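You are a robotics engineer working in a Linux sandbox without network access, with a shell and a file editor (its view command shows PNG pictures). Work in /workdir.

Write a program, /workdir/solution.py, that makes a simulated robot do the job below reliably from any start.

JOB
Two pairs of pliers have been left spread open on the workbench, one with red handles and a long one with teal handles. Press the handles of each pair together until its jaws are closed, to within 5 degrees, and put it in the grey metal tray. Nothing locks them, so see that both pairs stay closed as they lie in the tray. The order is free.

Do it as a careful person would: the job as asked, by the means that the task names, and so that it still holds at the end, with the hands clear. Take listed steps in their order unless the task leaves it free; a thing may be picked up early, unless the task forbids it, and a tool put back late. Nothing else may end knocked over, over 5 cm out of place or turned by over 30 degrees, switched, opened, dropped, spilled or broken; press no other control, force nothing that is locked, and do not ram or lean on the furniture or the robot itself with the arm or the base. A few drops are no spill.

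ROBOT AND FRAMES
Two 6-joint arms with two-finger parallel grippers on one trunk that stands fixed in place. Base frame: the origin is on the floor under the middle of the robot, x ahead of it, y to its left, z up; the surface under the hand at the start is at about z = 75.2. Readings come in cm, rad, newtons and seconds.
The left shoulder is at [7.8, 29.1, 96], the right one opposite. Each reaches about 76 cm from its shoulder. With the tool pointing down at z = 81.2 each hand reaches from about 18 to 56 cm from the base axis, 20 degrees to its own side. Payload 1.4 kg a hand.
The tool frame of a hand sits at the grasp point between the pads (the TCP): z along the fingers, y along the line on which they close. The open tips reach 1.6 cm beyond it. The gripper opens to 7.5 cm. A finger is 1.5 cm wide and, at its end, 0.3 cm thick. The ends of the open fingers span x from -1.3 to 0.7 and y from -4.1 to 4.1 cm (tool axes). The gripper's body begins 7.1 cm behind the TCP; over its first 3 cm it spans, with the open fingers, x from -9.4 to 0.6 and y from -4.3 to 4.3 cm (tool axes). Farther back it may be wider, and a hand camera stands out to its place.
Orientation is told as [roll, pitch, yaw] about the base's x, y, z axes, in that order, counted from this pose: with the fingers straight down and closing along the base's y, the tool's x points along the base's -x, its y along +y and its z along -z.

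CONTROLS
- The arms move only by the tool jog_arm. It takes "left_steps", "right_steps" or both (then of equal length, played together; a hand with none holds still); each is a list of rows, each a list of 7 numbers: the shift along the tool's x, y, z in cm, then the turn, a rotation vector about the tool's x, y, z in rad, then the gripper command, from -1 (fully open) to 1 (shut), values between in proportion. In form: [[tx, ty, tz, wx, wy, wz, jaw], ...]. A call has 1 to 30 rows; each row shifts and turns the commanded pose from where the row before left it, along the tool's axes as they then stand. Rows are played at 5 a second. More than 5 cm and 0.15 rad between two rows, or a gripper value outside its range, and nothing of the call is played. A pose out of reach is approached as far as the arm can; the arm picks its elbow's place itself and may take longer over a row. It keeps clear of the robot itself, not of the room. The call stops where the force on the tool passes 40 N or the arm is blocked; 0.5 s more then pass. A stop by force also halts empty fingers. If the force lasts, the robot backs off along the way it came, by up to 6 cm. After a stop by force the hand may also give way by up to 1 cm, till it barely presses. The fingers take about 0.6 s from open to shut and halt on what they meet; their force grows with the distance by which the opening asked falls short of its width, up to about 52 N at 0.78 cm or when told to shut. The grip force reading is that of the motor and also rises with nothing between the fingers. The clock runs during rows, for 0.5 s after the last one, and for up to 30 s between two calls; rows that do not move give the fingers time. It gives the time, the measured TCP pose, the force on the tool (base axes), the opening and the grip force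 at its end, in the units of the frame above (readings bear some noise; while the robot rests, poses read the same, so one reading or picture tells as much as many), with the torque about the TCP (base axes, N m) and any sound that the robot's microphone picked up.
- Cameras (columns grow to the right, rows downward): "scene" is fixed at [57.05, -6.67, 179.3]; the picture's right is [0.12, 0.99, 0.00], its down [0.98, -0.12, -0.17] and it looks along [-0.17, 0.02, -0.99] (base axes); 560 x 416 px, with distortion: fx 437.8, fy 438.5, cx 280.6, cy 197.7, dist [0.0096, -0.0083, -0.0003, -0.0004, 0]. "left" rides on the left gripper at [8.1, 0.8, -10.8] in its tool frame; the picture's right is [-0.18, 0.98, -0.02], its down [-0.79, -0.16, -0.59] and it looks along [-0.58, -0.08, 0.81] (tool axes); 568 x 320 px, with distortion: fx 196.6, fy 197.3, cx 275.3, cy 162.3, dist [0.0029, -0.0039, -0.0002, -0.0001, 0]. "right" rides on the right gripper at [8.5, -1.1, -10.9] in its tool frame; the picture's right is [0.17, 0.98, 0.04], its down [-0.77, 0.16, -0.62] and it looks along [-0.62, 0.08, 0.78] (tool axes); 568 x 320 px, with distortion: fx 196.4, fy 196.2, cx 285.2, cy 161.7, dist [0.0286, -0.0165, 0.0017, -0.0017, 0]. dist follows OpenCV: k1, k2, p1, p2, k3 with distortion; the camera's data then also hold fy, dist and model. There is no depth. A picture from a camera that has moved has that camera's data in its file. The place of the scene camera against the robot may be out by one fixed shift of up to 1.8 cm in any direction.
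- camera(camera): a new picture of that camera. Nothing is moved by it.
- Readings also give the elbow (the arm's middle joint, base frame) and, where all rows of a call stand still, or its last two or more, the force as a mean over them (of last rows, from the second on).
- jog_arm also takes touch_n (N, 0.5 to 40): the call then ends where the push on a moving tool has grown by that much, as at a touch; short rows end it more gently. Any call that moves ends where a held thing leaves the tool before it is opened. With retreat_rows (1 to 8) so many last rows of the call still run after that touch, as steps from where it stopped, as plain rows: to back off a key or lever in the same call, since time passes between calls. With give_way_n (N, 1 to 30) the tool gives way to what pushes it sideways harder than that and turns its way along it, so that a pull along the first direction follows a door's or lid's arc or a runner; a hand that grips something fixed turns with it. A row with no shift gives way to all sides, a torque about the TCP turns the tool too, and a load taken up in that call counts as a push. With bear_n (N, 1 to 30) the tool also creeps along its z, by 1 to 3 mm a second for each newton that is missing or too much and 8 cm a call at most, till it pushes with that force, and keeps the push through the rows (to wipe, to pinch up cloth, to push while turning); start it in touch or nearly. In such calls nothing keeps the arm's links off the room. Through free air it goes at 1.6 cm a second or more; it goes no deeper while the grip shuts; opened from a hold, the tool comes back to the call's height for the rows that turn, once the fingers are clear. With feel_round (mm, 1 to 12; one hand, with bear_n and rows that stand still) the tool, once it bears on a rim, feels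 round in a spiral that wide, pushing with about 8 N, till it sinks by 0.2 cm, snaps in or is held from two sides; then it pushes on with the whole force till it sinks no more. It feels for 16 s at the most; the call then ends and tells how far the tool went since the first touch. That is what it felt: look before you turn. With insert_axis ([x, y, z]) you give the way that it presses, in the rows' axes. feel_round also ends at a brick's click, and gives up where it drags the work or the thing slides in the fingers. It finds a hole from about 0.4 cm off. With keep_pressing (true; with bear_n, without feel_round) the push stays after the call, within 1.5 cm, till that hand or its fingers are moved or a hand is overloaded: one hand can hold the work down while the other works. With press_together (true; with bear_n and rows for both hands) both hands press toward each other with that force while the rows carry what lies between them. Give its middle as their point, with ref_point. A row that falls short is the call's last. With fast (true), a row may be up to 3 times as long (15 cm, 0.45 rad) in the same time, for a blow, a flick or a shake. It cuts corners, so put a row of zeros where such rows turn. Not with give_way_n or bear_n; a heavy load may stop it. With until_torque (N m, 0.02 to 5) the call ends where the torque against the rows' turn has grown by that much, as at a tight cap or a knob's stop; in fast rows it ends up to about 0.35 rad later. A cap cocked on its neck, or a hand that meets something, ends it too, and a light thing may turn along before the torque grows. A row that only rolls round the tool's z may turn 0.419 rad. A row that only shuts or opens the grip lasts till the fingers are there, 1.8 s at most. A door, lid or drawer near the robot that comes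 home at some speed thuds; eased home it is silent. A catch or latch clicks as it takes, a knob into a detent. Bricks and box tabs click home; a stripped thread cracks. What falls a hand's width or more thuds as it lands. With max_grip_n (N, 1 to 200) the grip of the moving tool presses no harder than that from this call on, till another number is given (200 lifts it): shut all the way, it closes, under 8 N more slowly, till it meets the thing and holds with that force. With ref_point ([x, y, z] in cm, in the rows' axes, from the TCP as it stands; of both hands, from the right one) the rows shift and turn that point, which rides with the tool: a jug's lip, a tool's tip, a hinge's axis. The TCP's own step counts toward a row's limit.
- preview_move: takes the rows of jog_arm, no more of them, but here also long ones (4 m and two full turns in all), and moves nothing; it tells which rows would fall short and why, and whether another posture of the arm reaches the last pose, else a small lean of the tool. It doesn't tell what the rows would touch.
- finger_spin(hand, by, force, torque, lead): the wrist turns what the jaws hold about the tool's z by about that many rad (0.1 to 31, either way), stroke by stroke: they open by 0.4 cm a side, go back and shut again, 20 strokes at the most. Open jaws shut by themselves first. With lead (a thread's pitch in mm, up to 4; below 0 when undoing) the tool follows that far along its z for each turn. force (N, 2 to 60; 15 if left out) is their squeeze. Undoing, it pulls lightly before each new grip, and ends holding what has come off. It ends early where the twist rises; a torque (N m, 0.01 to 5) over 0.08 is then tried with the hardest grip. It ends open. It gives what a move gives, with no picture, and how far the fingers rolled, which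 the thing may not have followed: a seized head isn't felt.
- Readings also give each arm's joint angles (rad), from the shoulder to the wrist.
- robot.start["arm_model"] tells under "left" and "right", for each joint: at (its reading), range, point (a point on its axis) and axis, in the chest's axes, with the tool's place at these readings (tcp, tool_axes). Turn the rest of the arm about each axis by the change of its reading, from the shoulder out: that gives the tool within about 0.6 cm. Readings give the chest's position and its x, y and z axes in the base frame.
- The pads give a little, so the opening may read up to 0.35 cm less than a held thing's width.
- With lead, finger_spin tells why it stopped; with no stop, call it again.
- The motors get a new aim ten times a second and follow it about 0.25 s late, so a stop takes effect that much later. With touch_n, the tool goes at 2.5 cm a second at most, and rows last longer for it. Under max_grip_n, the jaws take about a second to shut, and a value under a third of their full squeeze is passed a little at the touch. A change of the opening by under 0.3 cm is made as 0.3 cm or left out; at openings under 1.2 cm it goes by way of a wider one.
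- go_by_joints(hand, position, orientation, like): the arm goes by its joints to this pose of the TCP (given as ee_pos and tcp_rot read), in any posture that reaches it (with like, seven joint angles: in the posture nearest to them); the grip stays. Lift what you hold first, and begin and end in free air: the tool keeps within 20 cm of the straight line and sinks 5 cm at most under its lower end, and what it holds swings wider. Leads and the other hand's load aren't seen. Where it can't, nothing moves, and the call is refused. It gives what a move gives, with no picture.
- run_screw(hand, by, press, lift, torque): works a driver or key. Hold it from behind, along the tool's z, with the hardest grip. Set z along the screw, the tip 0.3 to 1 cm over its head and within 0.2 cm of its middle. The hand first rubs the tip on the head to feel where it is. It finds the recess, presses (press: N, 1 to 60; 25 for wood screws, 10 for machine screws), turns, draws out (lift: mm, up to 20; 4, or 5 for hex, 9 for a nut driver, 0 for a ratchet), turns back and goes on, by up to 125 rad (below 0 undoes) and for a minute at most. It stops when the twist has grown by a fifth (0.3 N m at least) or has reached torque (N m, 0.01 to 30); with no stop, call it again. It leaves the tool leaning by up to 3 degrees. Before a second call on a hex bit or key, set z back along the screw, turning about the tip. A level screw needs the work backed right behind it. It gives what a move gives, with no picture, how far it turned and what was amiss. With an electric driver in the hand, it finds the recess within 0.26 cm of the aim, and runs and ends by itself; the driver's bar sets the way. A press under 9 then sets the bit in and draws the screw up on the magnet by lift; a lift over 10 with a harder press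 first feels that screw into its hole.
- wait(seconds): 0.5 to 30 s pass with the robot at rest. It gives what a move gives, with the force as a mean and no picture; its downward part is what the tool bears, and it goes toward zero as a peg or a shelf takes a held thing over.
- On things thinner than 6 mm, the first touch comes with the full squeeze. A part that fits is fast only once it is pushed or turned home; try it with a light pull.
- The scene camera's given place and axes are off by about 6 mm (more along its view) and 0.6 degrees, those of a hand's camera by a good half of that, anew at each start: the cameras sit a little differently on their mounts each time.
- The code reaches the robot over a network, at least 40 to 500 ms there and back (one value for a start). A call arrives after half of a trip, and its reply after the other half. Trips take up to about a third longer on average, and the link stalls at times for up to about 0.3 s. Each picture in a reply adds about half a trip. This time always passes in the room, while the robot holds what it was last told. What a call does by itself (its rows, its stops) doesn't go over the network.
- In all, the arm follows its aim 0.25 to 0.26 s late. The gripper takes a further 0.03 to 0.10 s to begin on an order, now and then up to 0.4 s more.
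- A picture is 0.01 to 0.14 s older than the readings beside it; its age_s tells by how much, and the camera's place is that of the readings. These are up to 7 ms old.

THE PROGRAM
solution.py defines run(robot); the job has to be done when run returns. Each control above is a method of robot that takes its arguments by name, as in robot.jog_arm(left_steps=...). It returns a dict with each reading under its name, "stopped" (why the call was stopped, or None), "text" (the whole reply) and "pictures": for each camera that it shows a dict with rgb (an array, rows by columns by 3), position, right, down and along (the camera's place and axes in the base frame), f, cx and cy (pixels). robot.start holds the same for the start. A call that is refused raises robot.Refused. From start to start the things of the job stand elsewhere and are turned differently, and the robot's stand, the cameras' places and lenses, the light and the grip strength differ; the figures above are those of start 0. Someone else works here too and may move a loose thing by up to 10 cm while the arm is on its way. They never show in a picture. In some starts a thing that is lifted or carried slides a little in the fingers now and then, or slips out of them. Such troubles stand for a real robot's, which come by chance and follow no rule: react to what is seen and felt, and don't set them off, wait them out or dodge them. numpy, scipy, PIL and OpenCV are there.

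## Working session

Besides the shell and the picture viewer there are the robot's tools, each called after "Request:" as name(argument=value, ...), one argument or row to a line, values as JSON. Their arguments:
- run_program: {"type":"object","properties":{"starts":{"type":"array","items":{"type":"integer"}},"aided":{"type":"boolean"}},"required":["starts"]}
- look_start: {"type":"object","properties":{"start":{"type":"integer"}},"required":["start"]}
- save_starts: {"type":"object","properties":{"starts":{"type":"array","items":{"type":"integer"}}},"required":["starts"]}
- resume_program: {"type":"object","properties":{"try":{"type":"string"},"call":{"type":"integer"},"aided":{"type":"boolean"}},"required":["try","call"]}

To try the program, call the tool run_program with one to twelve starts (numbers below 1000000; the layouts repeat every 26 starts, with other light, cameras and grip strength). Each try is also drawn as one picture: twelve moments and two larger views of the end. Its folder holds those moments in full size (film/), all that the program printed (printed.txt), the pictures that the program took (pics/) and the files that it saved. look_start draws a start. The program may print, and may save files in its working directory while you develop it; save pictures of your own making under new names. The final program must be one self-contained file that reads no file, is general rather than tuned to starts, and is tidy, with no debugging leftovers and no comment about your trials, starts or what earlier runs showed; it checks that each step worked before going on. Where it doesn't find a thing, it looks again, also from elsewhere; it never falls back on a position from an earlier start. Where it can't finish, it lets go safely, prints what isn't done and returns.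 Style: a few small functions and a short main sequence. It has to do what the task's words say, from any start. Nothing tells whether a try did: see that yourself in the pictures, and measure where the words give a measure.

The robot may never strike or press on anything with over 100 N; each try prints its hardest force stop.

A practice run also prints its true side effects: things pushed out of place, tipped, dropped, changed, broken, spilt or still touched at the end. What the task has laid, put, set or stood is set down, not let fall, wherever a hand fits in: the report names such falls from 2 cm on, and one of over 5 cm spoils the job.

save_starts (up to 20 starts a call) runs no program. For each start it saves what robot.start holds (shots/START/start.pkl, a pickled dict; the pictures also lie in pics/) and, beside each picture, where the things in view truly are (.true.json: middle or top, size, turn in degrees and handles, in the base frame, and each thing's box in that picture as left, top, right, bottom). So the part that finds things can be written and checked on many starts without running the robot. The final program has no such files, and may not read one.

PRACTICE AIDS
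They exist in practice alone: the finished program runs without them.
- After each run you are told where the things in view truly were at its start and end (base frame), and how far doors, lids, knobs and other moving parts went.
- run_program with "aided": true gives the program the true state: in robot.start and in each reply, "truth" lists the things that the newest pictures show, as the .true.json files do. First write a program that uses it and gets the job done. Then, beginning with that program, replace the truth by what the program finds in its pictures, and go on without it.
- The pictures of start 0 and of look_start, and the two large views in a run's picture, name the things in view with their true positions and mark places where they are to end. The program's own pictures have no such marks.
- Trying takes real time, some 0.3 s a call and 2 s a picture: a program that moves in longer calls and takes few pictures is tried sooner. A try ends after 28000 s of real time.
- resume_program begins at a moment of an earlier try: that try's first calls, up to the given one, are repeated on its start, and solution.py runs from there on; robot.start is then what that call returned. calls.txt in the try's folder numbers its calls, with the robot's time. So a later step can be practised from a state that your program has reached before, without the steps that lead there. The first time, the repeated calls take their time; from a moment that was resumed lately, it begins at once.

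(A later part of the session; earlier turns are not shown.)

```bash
    view, grid, seen = top_view(pic, *WORK_AREA, cell, RIM / 2)
    brown = cv2.medianBlur(brownness(view), 5)
    grey, wood = np.percentile(brown[seen], [12, 75])
    greyness = np.clip((grey + wood - 2 * brown) / (wood - grey + 1e-6), -1, 1) * seen
    guesses, fits = [], []
    for angle in np.radians(np.arange(-90, 90, 4)):
        outside = (abs(stencil_cells(27, cell) @ turn(angle)) - usual).max(-1)
        guesses.append((*best_place(greyness, grid, outside < -1, abs(outside - 2.5) < 1.5), angle))
    _, centre, rough = max(guesses, key=lambda guess: guess[0])
    for angle in rough + np.radians(np.arange(-15, 15.1, 0.5)):
        walls = [find_wall(pic, centre, angle + k * np.pi / 2, usual[k % 2], usual[1 - k % 2] - 4) for k in range(4)]
        fits.append((*np.transpose(walls), angle))
    scores, walls, angle = max(fits, key=lambda fit: fit[0].sum())
    if (scores > 0.6).sum() < 3:
        return None
    for k in np.flatnonzero(scores <= 0.6):     # a wall out of view is taken to be on the near side of usual
        walls[k] = 1.85 * usual[k % 2] - walls[k - 2]
    return Tray(centre + turn(angle) @ (walls[:2] - walls[2:]) / 2, angle, (walls[:2] + walls[2:]) / 2)


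def depth_in(tray, xy):
    """How far points lie inside the tray's nearest wall."""
    return (tray.half - abs((xy - tray.centre) @ turn(tray.angle))).min(-1)


def tray_unmoved(scene, pic):
    """Whether the stains on the tray's floor are where they were, as far as the arm lets them be seen."""
    (old, grid, seen), (new, _, _) = [top_view(p, scene.tray.centre, 22, 0.15) for p in (scene.picture, pic)]
    old, new = grain(old), grain(new)
    both, first, second = [cv2.blur(product, (25, 25)) for product in (old * new, old * old, new * new)]
    floor = seen & (depth_in(scene.tray, grid[..., :2]) > 4)
    return (both > 0.6 * np.sqrt(abs(first * second)))[floor].mean() > 0.1


def stowed(scene, colour):
    pose = scene.pliers[colour]
    if pose is None:
        return False
    points = spine(colour, behind_pivot(pose, KINDS[colour].balance), pose[2])
    return depth_in(scene.tray, points).min() > 0


def finished(scene, colour):
    return stowed(scene, colour) and scene.pliers[colour][3] < CLOSED


# ---------------------------------------------------------------- the hands

def tool_axes(heading, lean=0.0):
    """Fingers down, the tool's x toward the heading, and then leant about that x."""
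    return Rot.from_euler("ZX", [heading - np.pi, lean]).as_matrix() @ DOWN


def tool_place(xy, height, axes):
    """The TCP that puts the pads over xy, with the lower tip of a grip on pliers at that height."""
    pads = np.concatenate([xy, np.full_like(xy[..., :1], BENCH + height + 2.1 * abs(axes[2, 1]))], -1)
    return pads - axes @ [PAD, 0, TIP]


class Hand:
    def __init__(self, robot, name):
        self.robot, self.name, self.side = robot, name, 1 if name == "left" else -1
        self.error, self.jaw = np.zeros(6), -1.0
        self.read(robot.start)

    def read(self, reply):
        self.read_place = np.array(reply[self.name + "_ee_pos"])
        self.read_axes = Rot.from_euler("xyz", reply[self.name + "_tcp_rot"]).as_matrix() @ DOWN
        self.gap = reply[self.name + "_finger_gap"]

    @property
    def place(self):
        return self.read_place + self.error[:3]

    @property
    def axes(self):
        return Rot.from_rotvec(self.error[3:]).as_matrix() @ self.read_axes

    @property
    def pads(self):
        return self.place + self.axes @ [PAD, 0, TIP]

    @property
    def height(self):
        """Of the lower fingertip over the bench."""
        return self.pads[2] - (self.gap / 2 + 0.2) * abs(self.axes[2, 1]) - BENCH

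    @property
    def holding(self):
        return self.jaw == 1 and self.gap > 1

    def as_read(self, place, axes):
        return place - self.error[:3], Rot.from_rotvec(-self.error[3:]).as_matrix() @ axes

    def reaches(self, place, axes, spare=0.0):
        """Whether the arm's length and its wrist's ranges allow a pose (or many places at once)."""
        place, axes = self.as_read(place, axes)
        wrist = place - axes @ [4.39, 0, 16.65] - [6, 30 * self.side, 96]
        distance = np.hypot(wrist[..., 0], wrist[..., 1])
        out = wrist * [1, 1, 0] / distance[..., None]
        pitch = np.arctan2(out @ axes[:, 2], -axes[2, 2])
        stretch = np.hypot(distance - 2 - 7.39 * np.sin(pitch), wrist[..., 2] + 7.39 * np.cos(pitch))
        roll = np.arccos(np.clip(-np.cos(pitch) * (out @ axes[:, 0]) - np.sin(pitch) * axes[2, 0], -1, 1))
        return (stretch > 14) & (stretch < 50.8 - spare) & (roll < 2.0 - 0.1 * spare)

    def least_lean(self, xy, heading, spare=0.0):
        """The smallest lean of the fingers that reaches down to xy; infinite where none does."""
        least = np.full(xy.shape[:-1], np.inf)
        for lean in sorted(np.linspace(-MAX_LEAN, MAX_LEAN, 43), key=abs, reverse=True):
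            axes = tool_axes(heading, lean)
            low, high = [self.reaches(tool_place(xy, height, axes), axes, spare) for height in (0, 9)]
            least = np.where(low & high, lean, least)
        return least

    def jog(self, rows, **options):
        for first in range(0, len(rows), 30):
            steps = [[*map(float, row), self.jaw] for row in rows[first:first + 30]]
            reply = self.robot.jog_arm(**{self.name + "_steps": steps}, **options)
            self.read(reply)
            if reply["stopped"]:
                return reply["stopped"]
        return None

    def rows_to(self, place, axes, pace):
        """A straight path on which the wrist rolls through the middle of its range."""
        places, ends = zip((self.read_place, self.read_axes), self.as_read(place, axes))
        angles = Rot.from_matrix(np.array(ends) @ DOWN).as_euler("ZXY")
        bearings = np.array([np.arctan2(p[1] - 30 * self.side, p[0] - 6) for p in places])
        angles[:, 0] = bearings + wrap(angles[:, 0] - bearings)
        shift = places[1] - places[0]
        n = int(max(np.linalg.norm(shift) / pace, abs(angles[1] - angles[0]).sum() / min(0.14, 0.05 * pace))) + 1
        path = Rot.from_euler("ZXY", np.linspace(*angles, n + 1)).as_matrix() @ DOWN
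        return [np.r_[a.T @ shift / n, Rot.from_matrix(a.T @ b).as_rotvec()] for a, b in zip(path, path[1:])]

    def move(self, place, axes, pace=3.0, within=1.5):
        """Go to a pose, and make up for what the soft joints leave undone."""
        for _ in range(4):
            stopped = self.jog(self.rows_to(place, axes, pace))
            if stopped:
                raise Mishap(f"the {self.name} hand was {stopped}")
            if np.linalg.norm(place - self.place) < within:
                return
        if np.linalg.norm(place - self.place) > within + 1:
            raise Mishap(f"the {self.name} hand did not get to its place")

    def hover(self, xy, height, axes, **options):
        self.move(tool_place(xy, height, axes), axes, **options)

    def touch_down(self):
        """Sink till the fingertips bear lightly; tells whether that is at the level of the bench."""
        for _ in range(3):
            if not self.jog(self.rows_to(self.place - (self.height + 0.9) * UP, self.axes, 0.4), touch_n=7):
                break
            if self.height < 0.5:
                break
        return self.height < 0.9

    def fingers(self, gap, force=200):
        self.jaw = float(1 - 2 * min(gap, OPEN) / OPEN)
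        self.jog(np.zeros((3, 6)), max_grip_n=force)

    def look(self, overview):
        """A picture from this hand, with the camera's true place; the hand's own place is set right too."""
        pic = self.robot.camera(camera=self.name)["pictures"][self.name]
        error = pose_error(pic, overview, self.read_place, self.error)
        if error is not None:
            self.error = error
        return corrected(pic, self.read_place, self.error)

    def set_down(self):
        """Lower what is held, ease the fingers off it and draw them back along their own length."""
        self.touch_down()
        width = self.gap
        for wider in (0.4, 1.3):
            self.fingers(width + wider)
        self.move(self.place - 4 * self.axes[:, 2], self.axes, pace=0.8, within=3)

    def park(self):
        """Go up and aside, out of the scene camera's view."""
        aside = np.array([18.0, 50.0 * self.side, 100.0])
        if self.holding:
            self.set_down()
        if self.height < 12:
            self.move(self.place - (13 - self.height) * self.axes[:, 2], self.axes, within=3)
        if np.linalg.norm(aside - self.place) > 5:
            self.jaw = -1.0
            self.move(aside, DOWN, pace=4.5, within=4)


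# ---------------------------------------------------------------- choosing hands and places

def grip_twist(hand, colour, pose, spare=0.5):
    """The hand's heading against the pliers' yaw (pi or 0) for a level grip; None if out of its reach."""
    places = np.array([behind_pivot(pose, back) for back in (NECK, KINDS[colour].balance)])
    for twist in (np.pi, 0.0):
        axes = tool_axes(pose[2] + twist)
        if hand.reaches(tool_place(places, 7, axes), axes, spare).all():
            return twist
    return None


def tray_spot(hand, colour, twist, tray, neighbour):
    """Where in the tray a hand can lay a pair with the least lean, clear of the walls and a neighbour."""
    xy = tray.centre + stencil_cells(14, 0.7).reshape(-1, 2) @ turn(tray.angle).T
    best = Spot(np.inf, None, None)
    for yaw in tray.angle + np.radians([side + slant for side in (90, 270) for slant in range(-30, 31, 10)]):
        lean = hand.least_lean(xy, yaw + twist, spare=0.7)
        room = depth_in(tray, spine(colour, xy, yaw)).min(-1) - 2.5
        slope = np.tan(np.clip(lean, -MAX_LEAN, MAX_LEAN))[:, None]
        for x, y in ((-7, -4), (-7, 4), (1, -4), (1, 4)):       # the fingers' corners at the rim's height
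            corner = xy + x * way(yaw + twist) + (y + (RIM + 1) * slope) * way(yaw + twist + np.pi / 2)
            room = np.minimum(room, depth_in(tray, corner))
        if neighbour is not None:
            apart = np.linalg.norm(spine(colour, xy, yaw)[:, :, None] - neighbour, axis=-1).min((1, 2))
            room = np.minimum(room, apart - 5.2)
        cost = np.where(room > 0.6, np.degrees(abs(lean)) + 6 * np.maximum(2.2 - room, 0) ** 2 - 0.1 * room, np.inf)
        if cost.min() < best.cost:
            best = Spot(cost.min(), xy[cost.argmin()], yaw)
    return best


def share_of_tray(hand, colour, twist, scene):
    """A spot in the tray that leaves the other pair alone, or else leaves the nearest spot for it."""
    other = next(c for c in KINDS if c != colour)
    if stowed(scene, other):
        pose = scene.pliers[other]
        taken = Spot(0, behind_pivot(pose, KINDS[other].balance), pose[2])
    else:
        taken = tray_spot(hand, other, twist, scene.tray, None)
    if taken.xy is None:
        return taken
    return tray_spot(hand, colour, twist, scene.tray, spine(other, taken.xy, taken.yaw))


def relay_spot(giver, taker, colour, twist, scene, cell=0.5):
    """A stretch of bare bench where one hand can lay a pair down for the other."""
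    pose, (view, grid, seen) = scene.pliers[colour], top_view(scene.picture, (38, 0), 36, cell)
    xy, shade = grid[..., :2], np.log(np.float32(view) + 20)
    unlike = shade - np.median(shade[seen & (brownness(view) > np.median(brownness(view)[seen]))], axis=0)
    clutter = (np.ptp(unlike, axis=-1) > 0.25) | (abs(unlike.mean(-1)) > 0.35) | ~seen
    clutter = np.float32(clutter & (off_handles(colour, pose, xy) > 0.6) | (depth_in(scene.tray, xy) > -4))
    best = Spot(np.inf, None, None)
    for yaw in np.radians(np.arange(0, 360, 10)):
        footprint = (abs(stencil_cells(14, cell) @ turn(yaw)) < [12.5, 5.5]).all(-1)
        cost = 500 * cv2.filter2D(clutter, -1, footprint / footprint.sum()) + 5 * abs(wrap(yaw - pose[2]))
        cost += np.linalg.norm(xy - pose[:2], axis=-1)
        gives, takes, takes_reversed = [hand.reaches(tool_place(xy, 7, tool_axes(yaw + t)), tool_axes(yaw + t), spare)
                                        for hand, t, spare in ((giver, twist, 2), (taker, np.pi, 4), (taker, 0, 4))]
        cost[~(gives & (takes | takes_reversed))] = np.inf
        if cost.min() < best.cost:
            best = Spot(cost.min(), xy.reshape(-1, 2)[cost.argmin()], yaw)
    return best


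def plan(hands, colour, scene):
    """The hand that takes a pair, its twist, and the hand to pass the pair to if that reaches the tray better."""
    options = []
    for hand, other in (hands, hands[::-1]):
        twist = grip_twist(hand, colour, scene.pliers[colour])
        if twist is not None:
            options.append((share_of_tray(hand, colour, twist, scene).cost, hand, twist, None))
            options.append((share_of_tray(other, colour, np.pi, scene).cost + 10, hand, twist, other))
    if not options:
        raise Mishap(f"neither hand reaches the {colour} pliers")
    return min(options, key=lambda option: option[0])[1:]


# ---------------------------------------------------------------- the steps

def scene_picture(robot):
    return robot.camera(camera="scene")["pictures"]["scene"]


def search_by_hand(hands, overview, find):
    """Look for a thing from above with the hands' cameras."""
    for hand in hands:
        for x in (30.0, 45.0):
            hand.move(np.array([x, 14.0 * hand.side, 98.0]), DOWN)
            found = find(hand.look(overview))
            if found is not None:
                break
        hand.park()
        if found is not None:
            return found
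    return None


def survey(robot, hands):
    """Clear the view, and find the tray and both pairs."""
    for hand in hands:
        hand.park()
    overview = scene_picture(robot)

    def locate(find):
        found = find(overview)
        return search_by_hand(hands, overview, find) if found is None else found

    tray = locate(find_tray)
    if tray is None:
        raise Mishap("the tray is not to be seen")
    return Scene(overview, tray, {c: locate(lambda pic: find_pliers(pic, c)) for c in KINDS})


def sight(hand, colour, pose, scene):
    """The pliers' pose from close by."""
    quality, seen = fit_pliers(hand.look(scene.picture), colour, pose)
    if quality < 0.35 or np.linalg.norm(seen[:2] - pose[:2]) > 2.5:
        raise Mishap(f"the {colour} pliers are no longer where they were")
    return seen


def squeeze(hand, colour, pose, back, twist, scene):
    """Stand the fingers on the bench on both sides of the handles, and press them together."""
    hand.hover(behind_pivot(pose, back), 2.8, tool_axes(pose[2] + twist), pace=1.5)
    pose = sight(hand, colour, pose, scene)
    hand.hover(behind_pivot(pose, back), 2.2, tool_axes(pose[2] + twist), pace=1.0, within=0.3)
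    if not hand.touch_down():
        raise Mishap(f"the fingers did not get down beside the {colour} handles")
    hand.fingers(0, force=18)
    ahead = (pose[:2] - hand.pads[:2]) @ way(pose[2])
    return sight(hand, colour, np.r_[hand.pads[:2] + ahead * way(pose[2]), pose[2], 0], scene)


def close_pliers(hand, colour, twist, scene):
    """Close a pair, and end up holding it at its balance point."""
    pose, balance = scene.pliers[colour], KINDS[colour].balance
    hand.hover(behind_pivot(pose, NECK), 8, tool_axes(pose[2] + twist), pace=4, within=3)
    pose = sight(hand, colour, pose, scene)
    for _ in range(4):
        pose = squeeze(hand, colour, pose, NECK if pose[3] > np.radians(12) else balance, twist, scene)
        off_balance = abs((behind_pivot(pose, balance) - hand.pads[:2]) @ way(pose[2]))
        if pose[3] < CLOSED and off_balance < 0.8 and 3.2 < hand.gap < 4.5:
            hand.fingers(0)
            return
        hand.fingers(OPEN)
        hand.move(hand.place + 3.5 * UP, hand.axes, pace=1.5, within=3)
    raise Mishap(f"the {colour} pliers did not close")


def carry(hand, xy, heading, height):
    """Take the held pair over a spot, with the fingers leant as far as the reach calls for."""
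    lean = float(hand.least_lean(xy, heading))
    if np.isinf(lean):
        raise Mishap("the spot is out of reach")
    hand.hover(xy, height, tool_axes(heading, lean), pace=2, within=0.7)
    if not hand.holding:
        raise Mishap("the pliers slipped from the fingers")


def lay_in_tray(robot, hand, colour, twist, scene):
    spot = share_of_tray(hand, colour, twist, scene)
    if spot.xy is None:
        raise Mishap("no free spot of the tray is in reach")
    origin, level = hand.pads[:2], hand.axes
    hand.hover(origin, RIM + 3, level, pace=1.5, within=1)
    carry(hand, spot.xy, spot.yaw + twist, RIM + 3)
    if not tray_unmoved(scene, scene_picture(robot)):
        hand.hover(origin, RIM + 3, level, pace=2)
        raise Mishap("the tray has been moved")
    hand.look(scene.picture)
    for height in (RIM + 1.5, 2):
        carry(hand, spot.xy, spot.yaw + twist, height)
    hand.set_down()


def pass_over(hand, taker, colour, twist, scene):
    spot = relay_spot(hand, taker, colour, twist, scene)
    if spot.xy is None:
        raise Mishap("no spot of the bench suits both hands")
    hand.hover(hand.pads[:2], 3, hand.axes, pace=1.5, within=1)
    carry(hand, spot.xy, spot.yaw + twist, 3)
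    hand.set_down()


def run(robot):
    hands = Hand(robot, "right"), Hand(robot, "left")
    undone = list(KINDS)
    for rounds_left in range(12, -1, -1):
        try:
            scene = survey(robot, hands)
            undone = [colour for colour in KINDS if not finished(scene, colour)]
            in_view = [colour for colour in undone if scene.pliers[colour] is not None]
            if not undone or not rounds_left:
                break
            if not in_view:
                raise Mishap("the pliers are not to be seen")
            colour = in_view[0 if rounds_left > 6 else rounds_left % len(in_view)]
            hand, twist, taker = plan(hands, colour, scene)
            close_pliers(hand, colour, twist, scene)
            if stowed(scene, colour):
                hand.set_down()
            elif taker:
                pass_over(hand, taker, colour, twist, scene)
            else:
                lay_in_tray(robot, hand, colour, twist, scene)
        except (Mishap, robot.Refused) as trouble:
            print(f"Looking again: {trouble}.")
    for colour in undone:
        print(f"Not done: the {colour} pliers do not lie closed in the tray.")
    if not undone:
        print("Both pairs of pliers lie closed in the tray.")
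E
cat > dbg.py <<'E'


# ---- debug wrappers
import time as _t, pickle as _p
np.set_printoptions(precision=2,suppress=True,linewidth=220)
_OUT=[]
def _pr(*a): _OUT.append(' '.join(str(x) for x in a))
def _w(name,show):
    f=globals()[name]
    def g(*a,**k):
        t=_t.process_time(); r=f(*a,**k); _pr('  ',name,show(a,r),'%.1fs'%(_t.process_time()-t)); return r
    globals()[name]=g
_ps=lambda p: None if p is None else np.r_[p[:2],np.degrees(p[2:])]
_w('find_tray',lambda a,r:r and (r.centre,round(np.degrees(r.angle),1),r.half))
_w('find_pliers',lambda a,r:(a[1],_ps(r),r is not None and round(float(_fit(a[0],a[1],r)[0]),2)))
_w('pose_error',lambda a,r:None if r is None else np.r_[r[:3],np.degrees(r[3:])])
_w('share_of_tray',lambda a,r:(a[0].name,a[1],round(a[2]),round(float(r.cost),1),r.xy,r.yaw and round(np.degrees(r.yaw))))
_w('relay_spot',lambda a,r:(round(float(r.cost),1),r.xy,r.yaw and round(np.degrees(r.yaw))))
_w('tray_unmoved',lambda a,r:r)
_fit=fit_pliers
def fit_pliers(pic,c,pose,*a,**k):
    r=_fit(pic,c,pose,*a,**k)
    if pic['position'][2]<105:_pr('   fit',c,round(float(r[0]),2),_ps(r[1]))
    return r
_jog=Hand.jog
def _j(s,rows,**k):
    r=_jog(s,rows,**k)
    _pr(s.last['t'],s.name,len(rows),'pads',s.pads[:2],'h %.2f'%s.height,'eul',Rot.from_matrix(s.axes@DOWN).as_euler('ZXY',degrees=True).round(1),'gap',s.gap,s.last[s.name+'_gripper_force'],'F',s.last[s.name+'_contact_force'],k or '',r or '',[l for l in s.last['text'].split('\n') if 'sound' in l or 'reach' in l] or '')
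    return r
Hand.jog=_j
_rd=Hand.read
def _r(s,reply): s.last=reply;_rd(s,reply)
Hand.read=_r
_run=run
class _R:
    def __init__(s,r): s.r=r
    def __getattr__(s,k): return getattr(s.r,k)
    def camera(s,**k):
        r=s.r.camera(**k)
        _pr('   PIC',k['camera'],*[(t['name'][:4],t.get('pivot') or t['centre'],t.get('now',t.get('yaw')),t.get('tilt','')) for t in r.get('truth',[]) if 'pliers' in t['name']])
        return r
_print=print
def print(*a): _print(*a);_pr('>>>',*a)
def run(robot):
    try:_run(_R(robot))
    finally: open('dbg.txt','w').write('\n'.join(_OUT)+'\n')
E
cat > t1.py <<'E'
from tv import scenes
from util import truth,load
from main import *
import time
np.set_printoptions(precision=1,suppress=True,linewidth=200)
class R: pass
for s,p in scenes():
    t0=time.time()
    r=R();r.start=load(0);hands=Hand(r,'right'),Hand(r,'left')
    sc=Scene(p,find_tray(p),{c:find_pliers(p,c) for c in KINDS});t1=time.time()-t0
    o=[s]
    for c,v in sc.pliers.items():
        o+=[c,None] if v is None else [c,v[:2],np.degrees(v[2:]),round(fit_pliers(p,c,v)[0],2)]
        if v is not None and sc.tray:
            h,tw,tk=plan(hands,c,sc);sp=relay_spot(h,tk,c,tw,sc) if tk else share_of_tray(h,c,tw,sc)
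            o+=[h.name[0],round(tw),'relay' if tk else 'tray',round(sp.cost),sp.xy,round(np.degrees(sp.yaw)),'|']
    print(*o,round(t1,1),round(time.time()-t0,1))
E
python3 t1.py
```

```text
0 teal [33.9 -7.1] [107.6  31.7] 0.91 r 3 tray 33 [ 68.3 -12.4] 268 | red [36.2 16.1] [108.5  31.8] 0.74 l 0 relay 17 [29.  8.] 170 | 3.7 6.9
1 teal [31.1 -5.9] [105.7  32.3] 0.93 r 3 tray 20 [62.2 -9.8] 270 | red [32.  19.1] [112.7  32.5] 0.91 l 0 relay 28 [27.5  3.5] 50 | 3.2 6.4
2 teal [ 32.3 -13. ] [122.4  31.7] 0.94 r 3 tray 29 [ 66.8 -13.7] 277 | red [32.9 10.9] [107.7  31.1] 0.84 r 3 tray 29 [ 66.6 -12.3] 277 | 3.3 7.8
3 teal [34.4 -0.2] [114.3  31.7] 0.73 r 3 tray 43 [69.1 -2.4] 274 | red [32.9 25.6] [129.7  31.6] 0.6 l 0 tray 36 [68.3  7.4] 255 | 3.1 6.4
4 teal [ 35.2 -10.4] [114.6  32.2] 0.94 r 3 tray 30 [ 67.4 -11.3] 272 | red [36.7 14.2] [125.2  32. ] 0.94 l 0 relay 10 [31.  8.] 130 | 3.0 6.1
5 teal [34.6 -3.3] [112.7  31.5] 0.89 r 3 tray 39 [ 71.2 -13.5] 264 | red [42.5 19.5] [91.  31.2] 0.85 l 3 relay 26 [31.   5.5] 10 | 3.1 5.7
6 teal [32.6 -9.6] [122.8  32.1] 0.91 r 3 tray 28 [ 66.4 -14.5] 272 | red [38.5 14.9] [96.5 32.2] 0.78 l 0 relay 25 [28.5  0.5] 180 | 3.2 6.4
7 teal [33.7 -5.3] [104.7  31.6] 0.95 r 3 tray 33 [66.7 -7.2] 276 | red [39.1 19.8] [87.1 31.8] 0.85 l 3 relay 38 [32.5  4. ] 50 | 3.2 6.5
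8 teal [36.6 -8.4] [94.9 32.1] 0.94 r 3 tray 35 [ 69.8 -14.2] 270 | red [41.6 16.2] [90.5 31.7] 0.82 l 3 relay 65 [36.5  2. ] 270 | 3.3 6.0
9 teal [30.5 -9.2] [120.4  32.1] 0.93 r 3 tray 23 [ 63.8 -13. ] 272 | red [31.7 14.9] [113.2  31.4] 0.78 l 0 relay 17 [25.5  7. ] 180 | 3.3 6.6
10 teal [ 36.3 -15.2] [114.3  32.3] 0.77 r 3 tray 37 [ 72.1 -22.4] 266 | red [43.1 10. ] [97.9 31.9] 0.93 l 0 relay 12 [34.   4.5] 100 | 3.4 5.9
11 teal [31.2 -5.3] [109.8  32. ] 0.93 r 3 tray 26 [64.5 -8.3] 272 | red [34.3 19.1] [108.8  32.3] 0.89 l 0 relay 16 [24.5 10. ] 110 | 3.3 6.6
12 teal [31.2 -5. ] [98.5 31.9] 0.93 r 3 tray 18 [ 61.7 -10.7] 272 | red [36.6 21.5] [96.7 31.8] 0.93 l 0 relay 28 [30.  9.] 130 | 3.3 6.5
13 teal [31.6 -9. ] [125.6  32. ] 0.89 r 3 tray 37 [ 69.7 -12.6] 278 | red [33.9 16. ] [108.5  31.9] 0.85 l 0 relay 11 [26.   9.5] 110 | 3.3 6.5
14 teal [ 38.2 -12.9] [104.   32.3] 0.86 r 3 tray 39 [ 71.5 -14.2] 272 | red [41.5 13.1] [92.8 32. ] 0.77 l 0 relay 13 [30.5  6. ] 90 | 3.3 5.8
15 teal [ 30.5 -10. ] [105.5  31.8] 0.86 r 3 tray 24 [ 64.6 -12.9] 265 | red [30.8 17. ] [123.6  30.8] 0.73 r 0 tray 19 [ 62.7 -14.5] 95 | 3.2 7.7
16 teal [ 31.  -10.3] [96.9 32.2] 0.61 r 3 tray 34 [ 66.2 -56.6] 82 | red [31.1 14.6] [113.9  31.5] 0.75 l 0 relay 13 [23.5  5. ] 100 | 3.1 5.6
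17 teal [31.9 -7.3] [116.  32.] 0.95 r 3 tray 19 [ 63.7 -17.8] 264 | red [38.4 16.6] [107.   32.2] 0.93 l 0 relay 14 [29.5  9. ] 130 | 3.1 6.3
18 teal [38.1 -7.5] [104.   31.8] 0.95 r 3 tray 42 [ 72.3 -14.4] 266 | red [39.7 16.5] [112.4  31.3] 0.94 l 0 relay 62 [ 27.5 -12. ] 180 | 3.2 5.8
19 teal [ 36.8 -15.6] [112.1  32.3] 0.94 r 3 tray 40 [ 73.1 -18.9] 273 | red [33.7 10.3] [125.7  32.4] 0.92 r 3 tray 39 [ 72.5 -21.1] 273 | 3.3 6.8
20 teal [32.8 -7.5] [123.4  32.1] 0.95 r 3 tray 32 [ 68. -11.] 265 | red [36.5 19.1] [109.6  32.1] 0.87 l 0 relay 48 [34.  4.] 90 | 3.0 6.0
21 teal [32.3 -9.2] [98.2 32.1] 0.78 r 3 tray 21 [ 63.8 -15.4] 265 | red [35.7 16.5] [93.5 31.8] 0.48 l 0 relay 87 [ 21.  -12.5] 90 | 3.1 6.1
22 teal [36.8 -6.3] [111.2  31.8] 0.93 r 3 tray 41 [ 71.3 -10.9] 270 | red [38.6 18.4] [107.9  31.5] 0.88 l 0 relay 20 [31.  8.] 170 | 3.1 5.9
23 teal [ 32.2 -11.2] [108.9  31.6] 0.7 r 3 tray 17 [ 62. -14.] 264 | red [37.  13.5] [104.   31.7] 0.82 l 0 relay 13 [26.   9.5] 110 | 3.2 6.3
24 teal [ 36.3 -15.1] [114.3  31.7] 0.75 r 3 tray 34 [ 71.4 -22.3] 262 | red [41.3  7.4] [92.5 31.9] 0.95 l 0 relay 21 [28. -9.] 90 | 3.0 5.5
25 teal [36.6 -7.7] [95.  31.7] 0.92 r 3 tray 30 [ 67.7 -12.4] 270 | red [39.4 16.8] [98.4 31.2] 0.92 l 0 relay 19 [31.5  3.5] 70 | 3.1 6.2
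26 teal [32.3 -6. ] [107.5  31.9] 0.95 r 3 tray 29 [ 66.2 -11.2] 268 | red [34.7 17.3] [108.   31.9] 0.95 l 0 relay 70 [39.  1.] 110 | 3.0 6.1
27 teal [32.3 -5.7] [106.3  32.4] 0.65 r 3 tray 28 [ 66.  -10.1] 270 | red [33.  19.1] [113.2  32. ] 0.89 l 0 relay 16 [24.   9.5] 90 | 3.0 6.0
28 teal [ 32.7 -10.8] [122.9  31.4] 0.91 r 3 tray 31 [66.4 -8.8] 277 | red [33.2 13.2] [108.1  31.2] 0.93 l 0 relay 10 [26.5  9. ] 110 | 3.0 6.1
29 teal [32.1  0.4] [114.2  32. ] 0.94 l 0 tray 26 [64.3  7.7] 265 | red [30.7 26.5] [129.8  32.1] 0.78 l 0 tray 26 [64.8  9.1] 265 | 3.3 8.0
30 teal [ 35.6 -12.2] [114.7  32. ] 0.96 r 3 tray 28 [ 66.4 -14.3] 272 | red [37.1 12.5] [125.2  31.9] 0.9 r 0 tray 27 [ 66.4 -14.3] 92 | 3.2 7.5
31 teal [35.8 -4.8] [112.8  31.8] 0.91 r 3 tray 41 [ 72.2 -15.4] 264 | red [43.5 18.1] [91.3 30.9] 0.79 l 3 relay 22 [28.5  6.5] 60 | 3.0 5.5
32 teal [34.  -9.4] [123.   32.1] 0.94 r 3 tray 35 [ 68.8 -10.7] 272 | red [39.8 15.2] [96.6 32.2] 0.86 l 0 relay 14 [28.  8.] 100 | 3.2 6.3
33 teal [34.3 -5.1] [105.   31.7] 0.94 r 3 tray 37 [67.9 -6.1] 276 | red [39.7 20. ] [86.9 31.6] 0.88 l 3 relay 21 [29.   6.5] 60 | 3.0 6.1
34 teal [37.1 -9.1] [95.3 32.3] 0.67 r 3 tray 37 [ 70.8 -14.6] 270 | red [42.1 15.9] [90.9 32.2] 0.8 l 0 relay 18 [31.5  4. ] 70 | 3.1 5.6
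35 teal [31.7 -7.5] [120.9  31.9] 0.91 r 3 tray 30 [ 67.4 -11.1] 272 | red [32.9 16.6] [113.6  31.7] 0.92 l 0 relay 34 [ 22.  -12.5] 90 | 3.2 6.2
36 teal [ 36.7 -13.8] [114.2  31.6] 0.92 r 3 tray 34 [ 71.2 -20.4] 266 | red [43.5 10.8] [97.8 31.2] 0.92 l 0 relay 12 [35.5  3. ] 100 | 3.2 5.7
37 teal [30.  -3.9] [110.   31.9] 0.93 r 3 tray 24 [63.2 -7.1] 273 | red [33.  20.5] [109.   31.5] 0.8 l 0 relay 17 [22. 10.] 90 | 3.1 6.3
38 teal [31.  -5.8] [99.5 32.8] 0.72 red [36.3 20.9] [96.9 32.5] 0.81 3.2 3.3
39 teal [32.2 -9.1] [125.2  32.1] 0.95 r 3 tray 33 [ 67.7 -10.2] 278 | red [34.8 16. ] [108.   32.2] 0.9 l 0 relay 12 [26.   9.5] 110 | 3.1 6.2
40 teal [ 35.4 -12.9] [103.8  32.2] 0.95 r 3 tray 27 [ 66.5 -14.5] 272 | red [38.9 13.1] [92.7 32. ] 0.85 l 0 relay 11 [32.5  5.5] 100 | 3.1 6.2
41 teal None red [32.  18.5] [124.6  32.5] 0.8 l 0 relay 10 [27.5  9.5] 120 | 3.4 4.9
42 teal [ 31.6 -10.3] [98.1 31.6] 0.87 r 3 tray 17 [ 62.  -15.1] 268 | red [31.2 14.5] [115.6  31.8] 0.95 l 0 relay 31 [30.5  0.5] 90 | 3.2 6.3
43 teal [31.1 -3.6] [116.4  31.9] 0.74 r 3 tray 19 [ 63.1 -14.4] 263 | red [37.8 20.2] [106.9  32. ] 0.92 l 0 relay 92 [ 22.5 -12.5] 70 | 3.2 6.4
44 teal [36.8 -7.2] [103.4  31.6] 0.88 r 3 tray 35 [ 69.9 -14.4] 266 | red [38.7 17. ] [111.9  31.5] 0.8 l 0 relay 21 [31.  4.] 180 | 3.2 5.8
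45 teal [ 35.5 -13. ] [112.5  31.9] 0.96 r 3 tray 35 [ 70.  -15.1] 273 | red [32.2 12.8] [126.2  31.7] 0.77 r 3 tray 35 [ 70.1 -16.5] 273 | 3.2 7.7
46 teal [33.7 -8.5] [123.   32.2] 0.79 r 3 tray 37 [ 69.8 -11.6] 264 | red [37.4 17.9] [109.5  32. ] 0.94 l 0 relay 13 [30.   7.5] 110 | 3.1 6.1
47 teal [ 31.8 -13.5] [97.  32.2] 0.87 r 3 tray 23 [ 65.6 -21. ] 264 | red [35.5 12.7] [92.4 31.9] 0.92 l 0 relay 12 [24.   9.5] 90 | 3.0 5.5
48 teal [33.9 -5.2] [111.2  31.8] 0.93 r 3 tray 33 [67.5 -9.7] 270 | red [35.8 19.7] [107.6  31.5] 0.75 l 0 relay 68 [38.  3.] 120 | 3.1 6.2
49 teal [ 32.2 -12.5] [108.2  32.1] 0.64 r 3 tray 17 [ 62.2 -15.2] 264 | red [37.2 12.2] [103.4  32.1] 0.91 l 0 relay 19 [29.5  2. ] 160 | 3.2 6.5
50 teal [ 36.9 -12.8] [114.9  32.4] 0.95 r 3 tray 37 [ 71.9 -19.8] 262 | red [41.6  9.9] [93.6 32.7] 0.9 l 0 relay 12 [30.5  6. ] 90 | 3.2 5.8
51 teal [36.9 -6.9] [95.1 31.7] 0.93 r 3 tray 32 [ 68.2 -11.2] 270 | red [39.8 17.6] [98.5 31.4] 0.95 l 0 relay 15 [28.  8.] 100 | 3.1 6.4
```

```bash
cd /workdir; cat main.py dbg.py > solution.py
```

```text
(no output)
```

Request:
run_program(
  starts=[0,19],
  aided=true,
)

```text
start 0: the program ran to its end; ended at 144 s after 75 calls; force stops 0; side effects: none; picture: runs/007_start0/film.png
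truly, at the start (base frame, cm): combination pliers handle middle [38.8, 14.6, 75.9], turned to 32.0 degrees (shut 0.0, open 32.0); combination pliers middle [34.8, 13.1, 75.9], turned 92.0 degrees; copper scrap tray top [65.0, -7.4, 75.4], turned 88.0 degrees; long pliers handle middle [37.3, -10.5, 75.9], turned to 32.0 degrees (shut 0.0, open 32.0); long pliers middle [32.9, -12.7, 75.9], turned 92.0 degrees; bent washer's raised half middle [51.7, 28.8, 75.4], turned to 0.0 degrees (shut 0.0, open 30.0); bent washer middle [51.5, 30.1, 75.4], turned 98.0 degrees; tied copper hank middle [61.0, 26.2, 76.3], turned 95.0 degrees; tied copper hank middle [22.3, -43.7, 76.3], turned 43.0 degrees; steel hammer middle [45.4, 44.7, 76.6], turned 139.0 degrees; long screwdriver middle [43.7, -31.9, 76.1], turned 108.0 degrees
truly, at the end (base frame, cm): combination pliers handle middle [56.9, -15.0, 76.2], turned to -0.0 degrees (shut 0.0, open 32.0); combination pliers middle [58.6, -14.4, 76.2], turned -73.0 degrees; copper scrap tray top [65.0, -7.4, 75.4], turned 88.0 degrees; long pliers handle middle [65.1, -11.7, 76.2], turned to 0.3 degrees (shut 0.0, open 32.0); long pliers middle [65.9, -10.5, 76.2], turned -62.0 degrees; tied copper hank middle [22.3, -43.7, 76.3], turned 43.0 degrees; steel hammer middle [45.4, 44.7, 76.6], turned 139.0 degrees; long screwdriver middle [42.5, -32.3, 76.1], turned 118.0 degrees; bearing housing middle [47.8, 71.6, 79.0], turned 77.0 degrees
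truly, parts that move: combination pliers handle turns from 0 (shut) to 32 (open) degrees: 32 at the start, -0 to 32 on the way, -0 at the end; long pliers handle turns from 0 (shut) to 32 (open) degrees: 32 at the start, -0 to 32 on the way, 0.3 at the end; bent washer's raised half turns from 0 (shut) to 30 (open) degrees: 0 at the start, 0 to 0 on the way, 0 at the end; scrap scale tare button slides from 0 (shut) to 2 (open) mm: -0 at the start, -0 to -0 on the way, -0 at the end
Looking again: the right hand was stopped in row 7 (right hand): the held thing left the tool; the commanded pose is now the measured one.
Both pairs of pliers lie closed in the tray.

start 19: the program ran to its end; ended at 407 s after 208 calls; force stops 0; side effects: none; picture: runs/007_start19/film.png
truly, at the start (base frame, cm): combination pliers handle middle [38.1, 10.3, 75.8], turned to 32.0 degrees (shut 0.0, open 32.0); combination pliers middle [34.7, 7.7, 75.8], turned 110.0 degrees; copper scrap tray top [69.7, -12.1, 75.3], turned 93.0 degrees; long pliers handle middle [41.7, -18.0, 75.8], turned to 32.0 degrees (shut 0.0, open 32.0); long pliers middle [37.4, -20.5, 75.8], turned 96.0 degrees; steel hammer middle [40.4, 28.0, 76.5], turned 85.0 degrees; bent washer middle [49.8, 27.6, 75.3], turned 96.0 degrees; bent washer's raised half middle [49.9, 26.2, 75.3], turned to 0.0 degrees (shut 0.0, open 30.0); bearing housing middle [50.3, 65.1, 78.7], turned 146.0 degrees; tied copper hank middle [35.9, -50.3, 76.2], turned 53.0 degrees
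truly, at the end (base frame, cm): combination pliers handle middle [36.0, 8.9, 75.8], turned to 0.0 degrees (shut 0.0, open 32.0); combination pliers middle [34.6, 7.8, 75.8], turned 126.0 degrees; copper scrap tray top [69.7, -12.1, 75.3], turned 93.0 degrees; long pliers handle middle [40.5, -18.4, 75.8], turned to 0.0 degrees (shut 0.0, open 32.0); long pliers middle [39.6, -19.5, 75.8], turned 111.0 degrees; tied copper hank middle [35.9, -50.3, 76.2], turned 53.0 degrees; steel hammer middle [40.4, 28.0, 76.5], turned 85.0 degrees; bearing housing middle [50.3, 65.1, 78.7], turned 146.0 degrees; long screwdriver middle [49.9, -40.3, 76.1], turned 118.0 degrees
truly, parts that move: combination pliers handle turns from 0 (shut) to 32 (open) degrees: 32 at the start, -0 to 32 on the way, 0 at the end; long pliers handle turns from 0 (shut) to 32 (open) degrees: 32 at the start, -0 to 32 on the way, 0 at the end; bent washer's raised half turns from 0 (shut) to 30 (open) degrees: 0 at the start, 0 to 0 on the way, 0 at the end
Looking again: no free spot of the tray is in reach.
Looking again: no free spot of the tray is in reach.
Looking again: no free spot of the tray is in reach.
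Looking again: no free spot of the tray is in reach.
Looking again: no free spot of the tray is in reach.
Looking again: no free spot of the tray is in reach.
Looking again: no free spot of the tray is in reach.
Looking again: no free spot of the tray is in reach.
Looking again: no free spot of the tray is in reach.
Looking again: no free spot of the tray is in reach.
Looking again: no free spot of the tray is in reach.
Looking again: no free spot of the tray is in reach.
Not done: the teal pliers do not lie closed in the tray.
Not done: the red pliers do not lie closed in the tray.
```

```bash
cd /workdir; cut -c1-190 runs/007_start0/dbg.txt | grep -v pose_error | head -90; head -32 runs/007_start19/dbg.txt | grep -E "pose_error|share|find_tray"
```

```text
2.6 right 10 pads [ 18.02 -49.84] h 23.14 eul [ 0.  -0.2  0.3] gap 7.51 0.2 F [-2.1, 3.7, -3.8]   
5.1 left 9 pads [17.84 49.59] h 22.89 eul [0.1 0.  0.5] gap 7.51 0.1 F [-1.6, -4.0, -3.1]   
   PIC scene ('comb', [35.3, 17.8, 75.8], 32.0, '') ('comb', [34.8, 13.1, 75.9], 92.0, 0) ('long', [33.0, -5.6, 75.8], 32.0, '') ('long', [32.9, -12.7, 75.9], 92.0, 0)
   find_tray (array([65.59, -8.8 ]), np.float64(-1.5), array([12.3, 17.8])) 0.4s
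   find_pliers ('teal', array([ 33.94,  -7.1 , 107.57,  31.65]), 0.91) 2.0s
   find_pliers ('red', array([ 36.21,  16.12, 108.38,  31.91]), 0.73) 1.4s
   share_of_tray ('right', 'teal', 3, 32.8, array([ 68.3 , -12.37]), 268) 0.6s
   share_of_tray ('left', 'teal', 3, inf, None, None) 0.6s
13.8 right 14 pads [ 35.39 -10.56] h 8.49 eul [107.1  -0.1  -0. ] gap 7.51 0.1 F [-4.0, -4.3, 1.3]   
   PIC right ('comb', [35.3, 17.8, 75.8], 32.0, '') ('comb', [34.8, 13.1, 75.9], 92.0, 0) ('long', [33.0, -5.6, 75.8], 32.0, '') ('long', [32.9, -12.7, 75.9], 92.0, 0)
   fit teal 0.86 [ 33.98  -7.12 107.65  32.02]
16.3 right 5 pads [ 35.4 -10. ] h 3.02 eul [107.7  -1.   -0.3] gap 7.51 0.1 F [0.2, -0.1, 2.8]   
   PIC right ('comb', [35.3, 17.8, 75.8], 32.0, '') ('comb', [34.8, 13.1, 75.9], 92.0, 0) ('long', [33.0, -5.6, 75.8], 32.0, '') ('long', [32.9, -12.7, 75.9], 92.0, 0)
   fit teal 0.73 [ 33.96  -7.13 107.74  32.25]
18.1 right 2 pads [ 34.81 -10.24] h 2.13 eul [108.    0.2  -0.1] gap 7.51 0.1 F [-2.1, -2.5, 1.6]   
20.4 right 8 pads [ 34.76 -10.3 ] h -0.14 eul [108.    0.2   0.1] gap 7.48 0.1 F [-1.2, -0.1, 7.2] {'touch_n': 7}  
24.4 right 3 pads [ 34.92 -10.24] h -0.15 eul [107.9  -0.2   0. ] gap 3.86 14.6 F [-0.4, -1.4, 5.5] {'max_grip_n': 18}  
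   PIC right ('comb', [35.3, 17.8, 75.8], 32.0, '') ('comb', [34.8, 13.1, 75.9], 92.0, 0) ('long', [32.8, -5.0, 75.8], -0.0, '') ('long', [34.3, -12.0, 75.9], 105.0, 0)
   fit teal 0.7 [ 33.71  -6.53 104.81   0.08]
26.6 right 3 pads [36.32 -9.65] h -0.17 eul [108.3  -3.5   0.5] gap 7.45 0.0 F [0.3, -0.8, 4.6] {'max_grip_n': 200}  
27.8 right 3 pads [ 34.32 -10.85] h 1.64 eul [108.3   1.4   1. ] gap 7.45 0.0 F [1.3, 0.4, -1.7]   
29.0 right 2 pads [ 35.81 -12.58] h 3.02 eul [104.7  -0.3  -0.5] gap 7.45 0.0 F [3.0, 3.8, -1.2]   
   PIC right ('comb', [35.3, 17.8, 75.8], 32.0, '') ('comb', [34.8, 13.1, 75.9], 92.0, 0) ('long', [32.8, -5.0, 75.8], 0.0, '') ('long', [34.3, -12.0, 75.9], 105.0, 0)
   fit teal 0.85 [ 33.71  -6.53 105.03   0.06]
30.8 right 2 pads [ 35.41 -13.31] h 2.14 eul [105.   -0.1  -0.2] gap 7.45 0.0 F [2.0, 3.1, -0.4]   
33.0 right 8 pads [ 35.79 -13.14] h -0.18 eul [104.9  -1.2  -0.6] gap 7.45 0.1 F [0.1, 0.8, 4.6] {'touch_n': 7}  
37.0 right 3 pads [ 35.52 -13.28] h -0.14 eul [104.9  -0.5  -0.5] gap 3.59 14.5 F [-2.3, 0.5, 2.5] {'max_grip_n': 18}  
   PIC right ('comb', [35.3, 17.8, 75.8], 32.0, '') ('comb', [34.8, 13.1, 75.9], 92.0, 0) ('long', [32.6, -5.1, 75.8], -0.0, '') ('long', [34.2, -12.0, 75.9], 105.0, 0)
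   fit teal 0.89 [ 33.55  -6.6  104.86   0.11]
39.0 right 3 pads [ 35.52 -13.29] h -0.10 eul [104.9  -0.5  -0.6] gap 3.54 48.9 F [-0.2, 0.3, 2.7] {'max_grip_n': 200}  
   share_of_tray ('right', 'teal', 3, 34.8, array([ 68.3 , -12.37]), 268) 0.5s
41.5 right 6 pads [ 34.92 -13.66] h 6.75 eul [104.9   1.3  -0.1] gap 3.54 49.7 F [0.2, 1.4, -6.1]   
42.6 right 2 pads [ 35.47 -13.19] h 8.38 eul [105.   -0.4  -0.9] gap 3.54 49.7 F [-1.2, -0.4, -5.6]   
51.8 right 40 pads [ 65.9  -12.53] h 10.05 eul [-75.3  29.8  -0.8] gap 0.0 40.0 F [-1.3, 0.1, 0.0]  stopped in row 7 (right hand): the held thing left the tool; the commanded pose is now the
>>> Looking again: the right hand was stopped in row 7 (right hand): the held thing left the tool; the commanded pose is now the measured one.
52.7 right 1 pads [ 64.55 -12.83] h 12.03 eul [-75.3  29.8  -0.8] gap 0.0 40.8 F [11.3, 2.6, 0.1]   
56.2 right 14 pads [ 18.57 -50.22] h 23.50 eul [-0.2  0.  -0.4] gap 7.51 0.0 F [3.6, -1.8, 0.6]   
   PIC scene ('comb', [35.3, 17.8, 75.8], 32.0, '') ('comb', [34.8, 13.1, 75.9], 92.0, 0) ('long', [68.9, -17.0, 76.1], 0.3, '') ('long', [65.9, -10.5, 76.2], -62.0, 0)
   find_tray (array([65.59, -8.8 ]), np.float64(-1.5), array([12.3, 17.8])) 0.4s
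   find_pliers ('teal', array([ 69.82, -18.45, 297.97,   0.3 ]), 0.8) 1.4s
   find_pliers ('red', array([ 36.22,  16.12, 108.31,  31.69]), 0.73) 1.4s
   share_of_tray ('left', 'red', 0, inf, None, None) 0.3s
   share_of_tray ('right', 'red', 3, 26.9, array([ 59.79, -16.35]), 288) 0.3s
63.1 left 11 pads [37.22 13.1 ] h 7.87 eul [-71.3   0.2  -0.2] gap 7.51 0.1 F [-3.0, 2.6, 0.1]   
   PIC left ('comb', [35.3, 17.8, 75.8], 32.0, '') ('comb', [34.8, 13.1, 75.9], 92.0, 0) ('long', [68.9, -17.0, 76.1], 0.3, '') ('long', [65.9, -10.5, 76.2], -62.0, 0)
   fit red 0.86 [ 36.24  15.96 108.49  31.5 ]
65.3 left 4 pads [37.6 12.5] h 3.31 eul [-71.8   0.3  -0.2] gap 7.51 0.0 F [3.6, -2.0, 0.9]   
   PIC left ('comb', [35.3, 17.8, 75.8], 32.0, '') ('comb', [34.8, 13.1, 75.9], 92.0, 0) ('long', [68.9, -17.0, 76.1], 0.3, '') ('long', [65.9, -10.5, 76.2], -62.0, 0)
   fit red 0.83 [ 36.28  15.88 108.41  32.2 ]
67.1 left 2 pads [37.12 12.87] h 2.06 eul [-71.9  -0.2   0.2] gap 7.51 0.1 F [-5.3, 2.8, 1.0]   
69.5 left 8 pads [37.1  12.84] h 0.27 eul [-72.   -0.5   0.5] gap 7.48 0.1 F [1.7, -1.8, 1.4] {'touch_n': 7} stopped in row 8 (left hand): the force on the tool changed by as much as was ask
73.2 left 3 pads [37.   12.84] h 0.27 eul [-71.9  -0.7   0.4] gap 4.02 14.4 F [1.2, -1.6, 1.1] {'max_grip_n': 18}  
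   PIC left ('comb', [35.1, 18.4, 75.8], -0.0, '') ('comb', [36.1, 13.8, 75.9], 111.0, 0) ('long', [68.9, -17.0, 76.1], 0.3, '') ('long', [65.9, -10.5, 76.2], -62.0, 0)
   fit red 0.79 [ 36.09  16.51 111.31  -0.78]
75.2 left 3 pads [37.04 12.81] h 0.27 eul [-72.   -0.7   0.5] gap 3.94 49.2 F [-0.1, -1.0, 0.9] {'max_grip_n': 200}  
   relay_spot (12.4, array([28.,  7.]), 110) 0.3s
76.6 left 2 pads [36.31 13.22] h 1.76 eul [-72.   -1.8   1.6] gap 3.94 48.7 F [-0.4, -0.7, -5.7]   
77.5 left 1 pads [37.12 12.81] h 3.10 eul [-72.1  -0.5   0.1] gap 3.94 48.9 F [4.4, -3.7, -5.6]   
79.4 left 6 pads [28.57  6.92] h 3.26 eul [-69.8  -0.    0. ] gap 3.94 48.8 F [4.9, -4.8, -5.1]   
82.5 left 11 pads [28.74  6.61] h 0.47 eul [-69.7   0.4  -1.2] gap 3.92 47.6 F [-0.5, -1.3, 0.0] {'touch_n': 7} stopped in row 11 (left hand): the force on the tool changed by as much as was
84.3 left 3 pads [28.79  6.64] h 0.45 eul [-69.7   0.8  -1.1] gap 4.32 0.1 F [1.4, 0.1, 0.0] {'max_grip_n': 200}  
85.9 left 3 pads [28.8   6.69] h 0.46 eul [-69.7   0.8  -0.9] gap 5.21 0.1 F [0.1, -0.1, -0.7] {'max_grip_n': 200}  
87.8 left 6 pads [28.56  6.98] h 3.99 eul [-69.7   0.5  -0.2] gap 5.21 0.1 F [1.3, -0.5, -2.2]   
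89.3 left 4 pads [28.49  6.86] h 12.99 eul [-69.8   0.5  -0.2] gap 5.21 0.0 F [0.1, 1.5, -3.0]   
92.4 left 11 pads [18.18 50.16] h 23.18 eul [-0.  -0.2 -0.4] gap 7.51 0.1 F [-2.6, -3.2, -3.1]   
   PIC scene ('comb', [27.1, 12.5, 75.8], 0.0, '') ('comb', [28.1, 7.9, 75.9], 113.0, 0) ('long', [68.9, -17.0, 76.1], 0.3, '') ('long', [65.9, -10.5, 76.2], -62.0, 0)
   find_tray (array([65.59, -8.8 ]), np.float64(-1.5), array([12.3, 17.8])) 0.4s
   find_pliers ('teal', array([ 69.78, -18.37, 298.  ,   0.25]), 0.79) 1.4s
   find_pliers ('red', array([ 28.  ,  10.78, 112.76,  -0.89]), 0.82) 1.3s
   share_of_tray ('right', 'red', 3, 26.9, array([ 59.79, -16.35]), 288) 0.3s
   share_of_tray ('left', 'red', 3, inf, None, None) 0.3s
   share_of_tray ('left', 'red', 0, inf, None, None) 0.3s
   share_of_tray ('right', 'red', 3, 26.9, array([ 59.79, -16.35]), 288) 0.3s
100.8 right 16 pads [29.37  7.36] h 8.34 eul [112.3  -0.6  -0.3] gap 7.51 0.2 F [-3.8, -6.9, 0.5]   
   PIC right ('comb', [27.1, 12.5, 75.8], 0.0, '') ('comb', [28.1, 7.9, 75.9], 113.0, 0) ('long', [68.9, -17.0, 76.1], 0.3, '') ('long', [65.9, -10.5, 76.2], -62.0, 0)
   fit red 0.94 [ 28.03  10.72 112.62  -0.64]
103.0 right 4 pads [29.42  7.59] h 3.15 eul [113.    0.1  -0.1] gap 7.51 0.0 F [0.6, -0.2, 0.7]   
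   PIC right ('comb', [27.1, 12.5, 75.8], 0.0, '') ('comb', [28.1, 7.9, 75.9], 113.0, 0) ('long', [68.9, -17.0, 76.1], 0.3, '') ('long', [65.9, -10.5, 76.2], -62.0, 0)
   fit red 0.94 [ 28.03  10.74 112.55  -0.59]
104.7 right 2 pads [29.48  7.17] h 1.99 eul [112.7   0.1  -0.3] gap 7.51 0.1 F [-0.3, 1.3, 1.5]   
107.2 right 8 pads [29.52  7.22] h -0.14 eul [112.7  -0.1  -0.5] gap 7.51 0.0 F [-0.2, 0.1, 0.1] {'touch_n': 7} stopped in row 8 (right hand): the force on the tool changed by as much as was
111.0 right 3 pads [29.58  7.3 ] h -0.17 eul [112.9  -0.4  -0.5] gap 3.94 14.7 F [1.2, 4.0, 0.7] {'max_grip_n': 18}  
   PIC right ('comb', [27.0, 12.5, 75.8], -0.0, '') ('comb', [28.0, 7.8, 75.9], 113.0, 0) ('long', [68.9, -17.0, 76.1], 0.3, '') ('long', [65.9, -10.5, 76.2], -62.0, 0)
   fit red 0.95 [ 27.94  10.72 112.42  -0.57]
112.9 right 3 pads [29.52  7.32] h -0.19 eul [113.1  -0.4  -0.5] gap 3.89 49.2 F [1.5, 3.5, 1.1] {'max_grip_n': 200}  
   share_of_tray ('right', 'red', 3, 26.9, array([ 59.79, -16.35]), 288) 0.3s
115.1 right 6 pads [29.21  6.89] h 6.61 eul [112.9   1.7   0.4] gap 3.89 49.4 F [-1.8, -1.3, -5.8]   
116.2 right 2 pads [29.31  7.38] h 8.62 eul [113.1  -0.2  -0.9] gap 3.89 49.7 F [5.3, 9.8, -2.8]   
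124.7 right 35 pads [ 59.43 -16.33] h 9.54 eul [-71.1  13.8   0.2] gap 3.86 47.7 F [-4.1, -0.2, -3.6]   
125.6 right 1 pads [ 59.79 -16.36] h 8.52 eul [-71.5  13.6   0.3] gap 3.86 48.7 F [-11.3, -1.8, -2.7]   
   find_tray (array([ 70.08, -14.18]), np.float64(3.0), array([13.65, 18.6 ])) 0.4s
   share_of_tray ('right', 'teal', 3, 39.9, array([ 73.13, -18.93]), 273) 0.6s
   share_of_tray ('left', 'teal', 3, inf, None, None) 0.3s
   pose_error [-0.35 -1.77  1.05  0.15 -4.67  0.16] 0.4s
   pose_error [-0.22 -1.68  0.85  0.26 -4.7   0.44] 0.4s
   pose_error [-0.27 -1.62  0.83  0.18 -4.83  0.45] 0.4s
   pose_error [-0.33 -1.64  0.88 -0.04 -4.69  0.67] 0.4s
```

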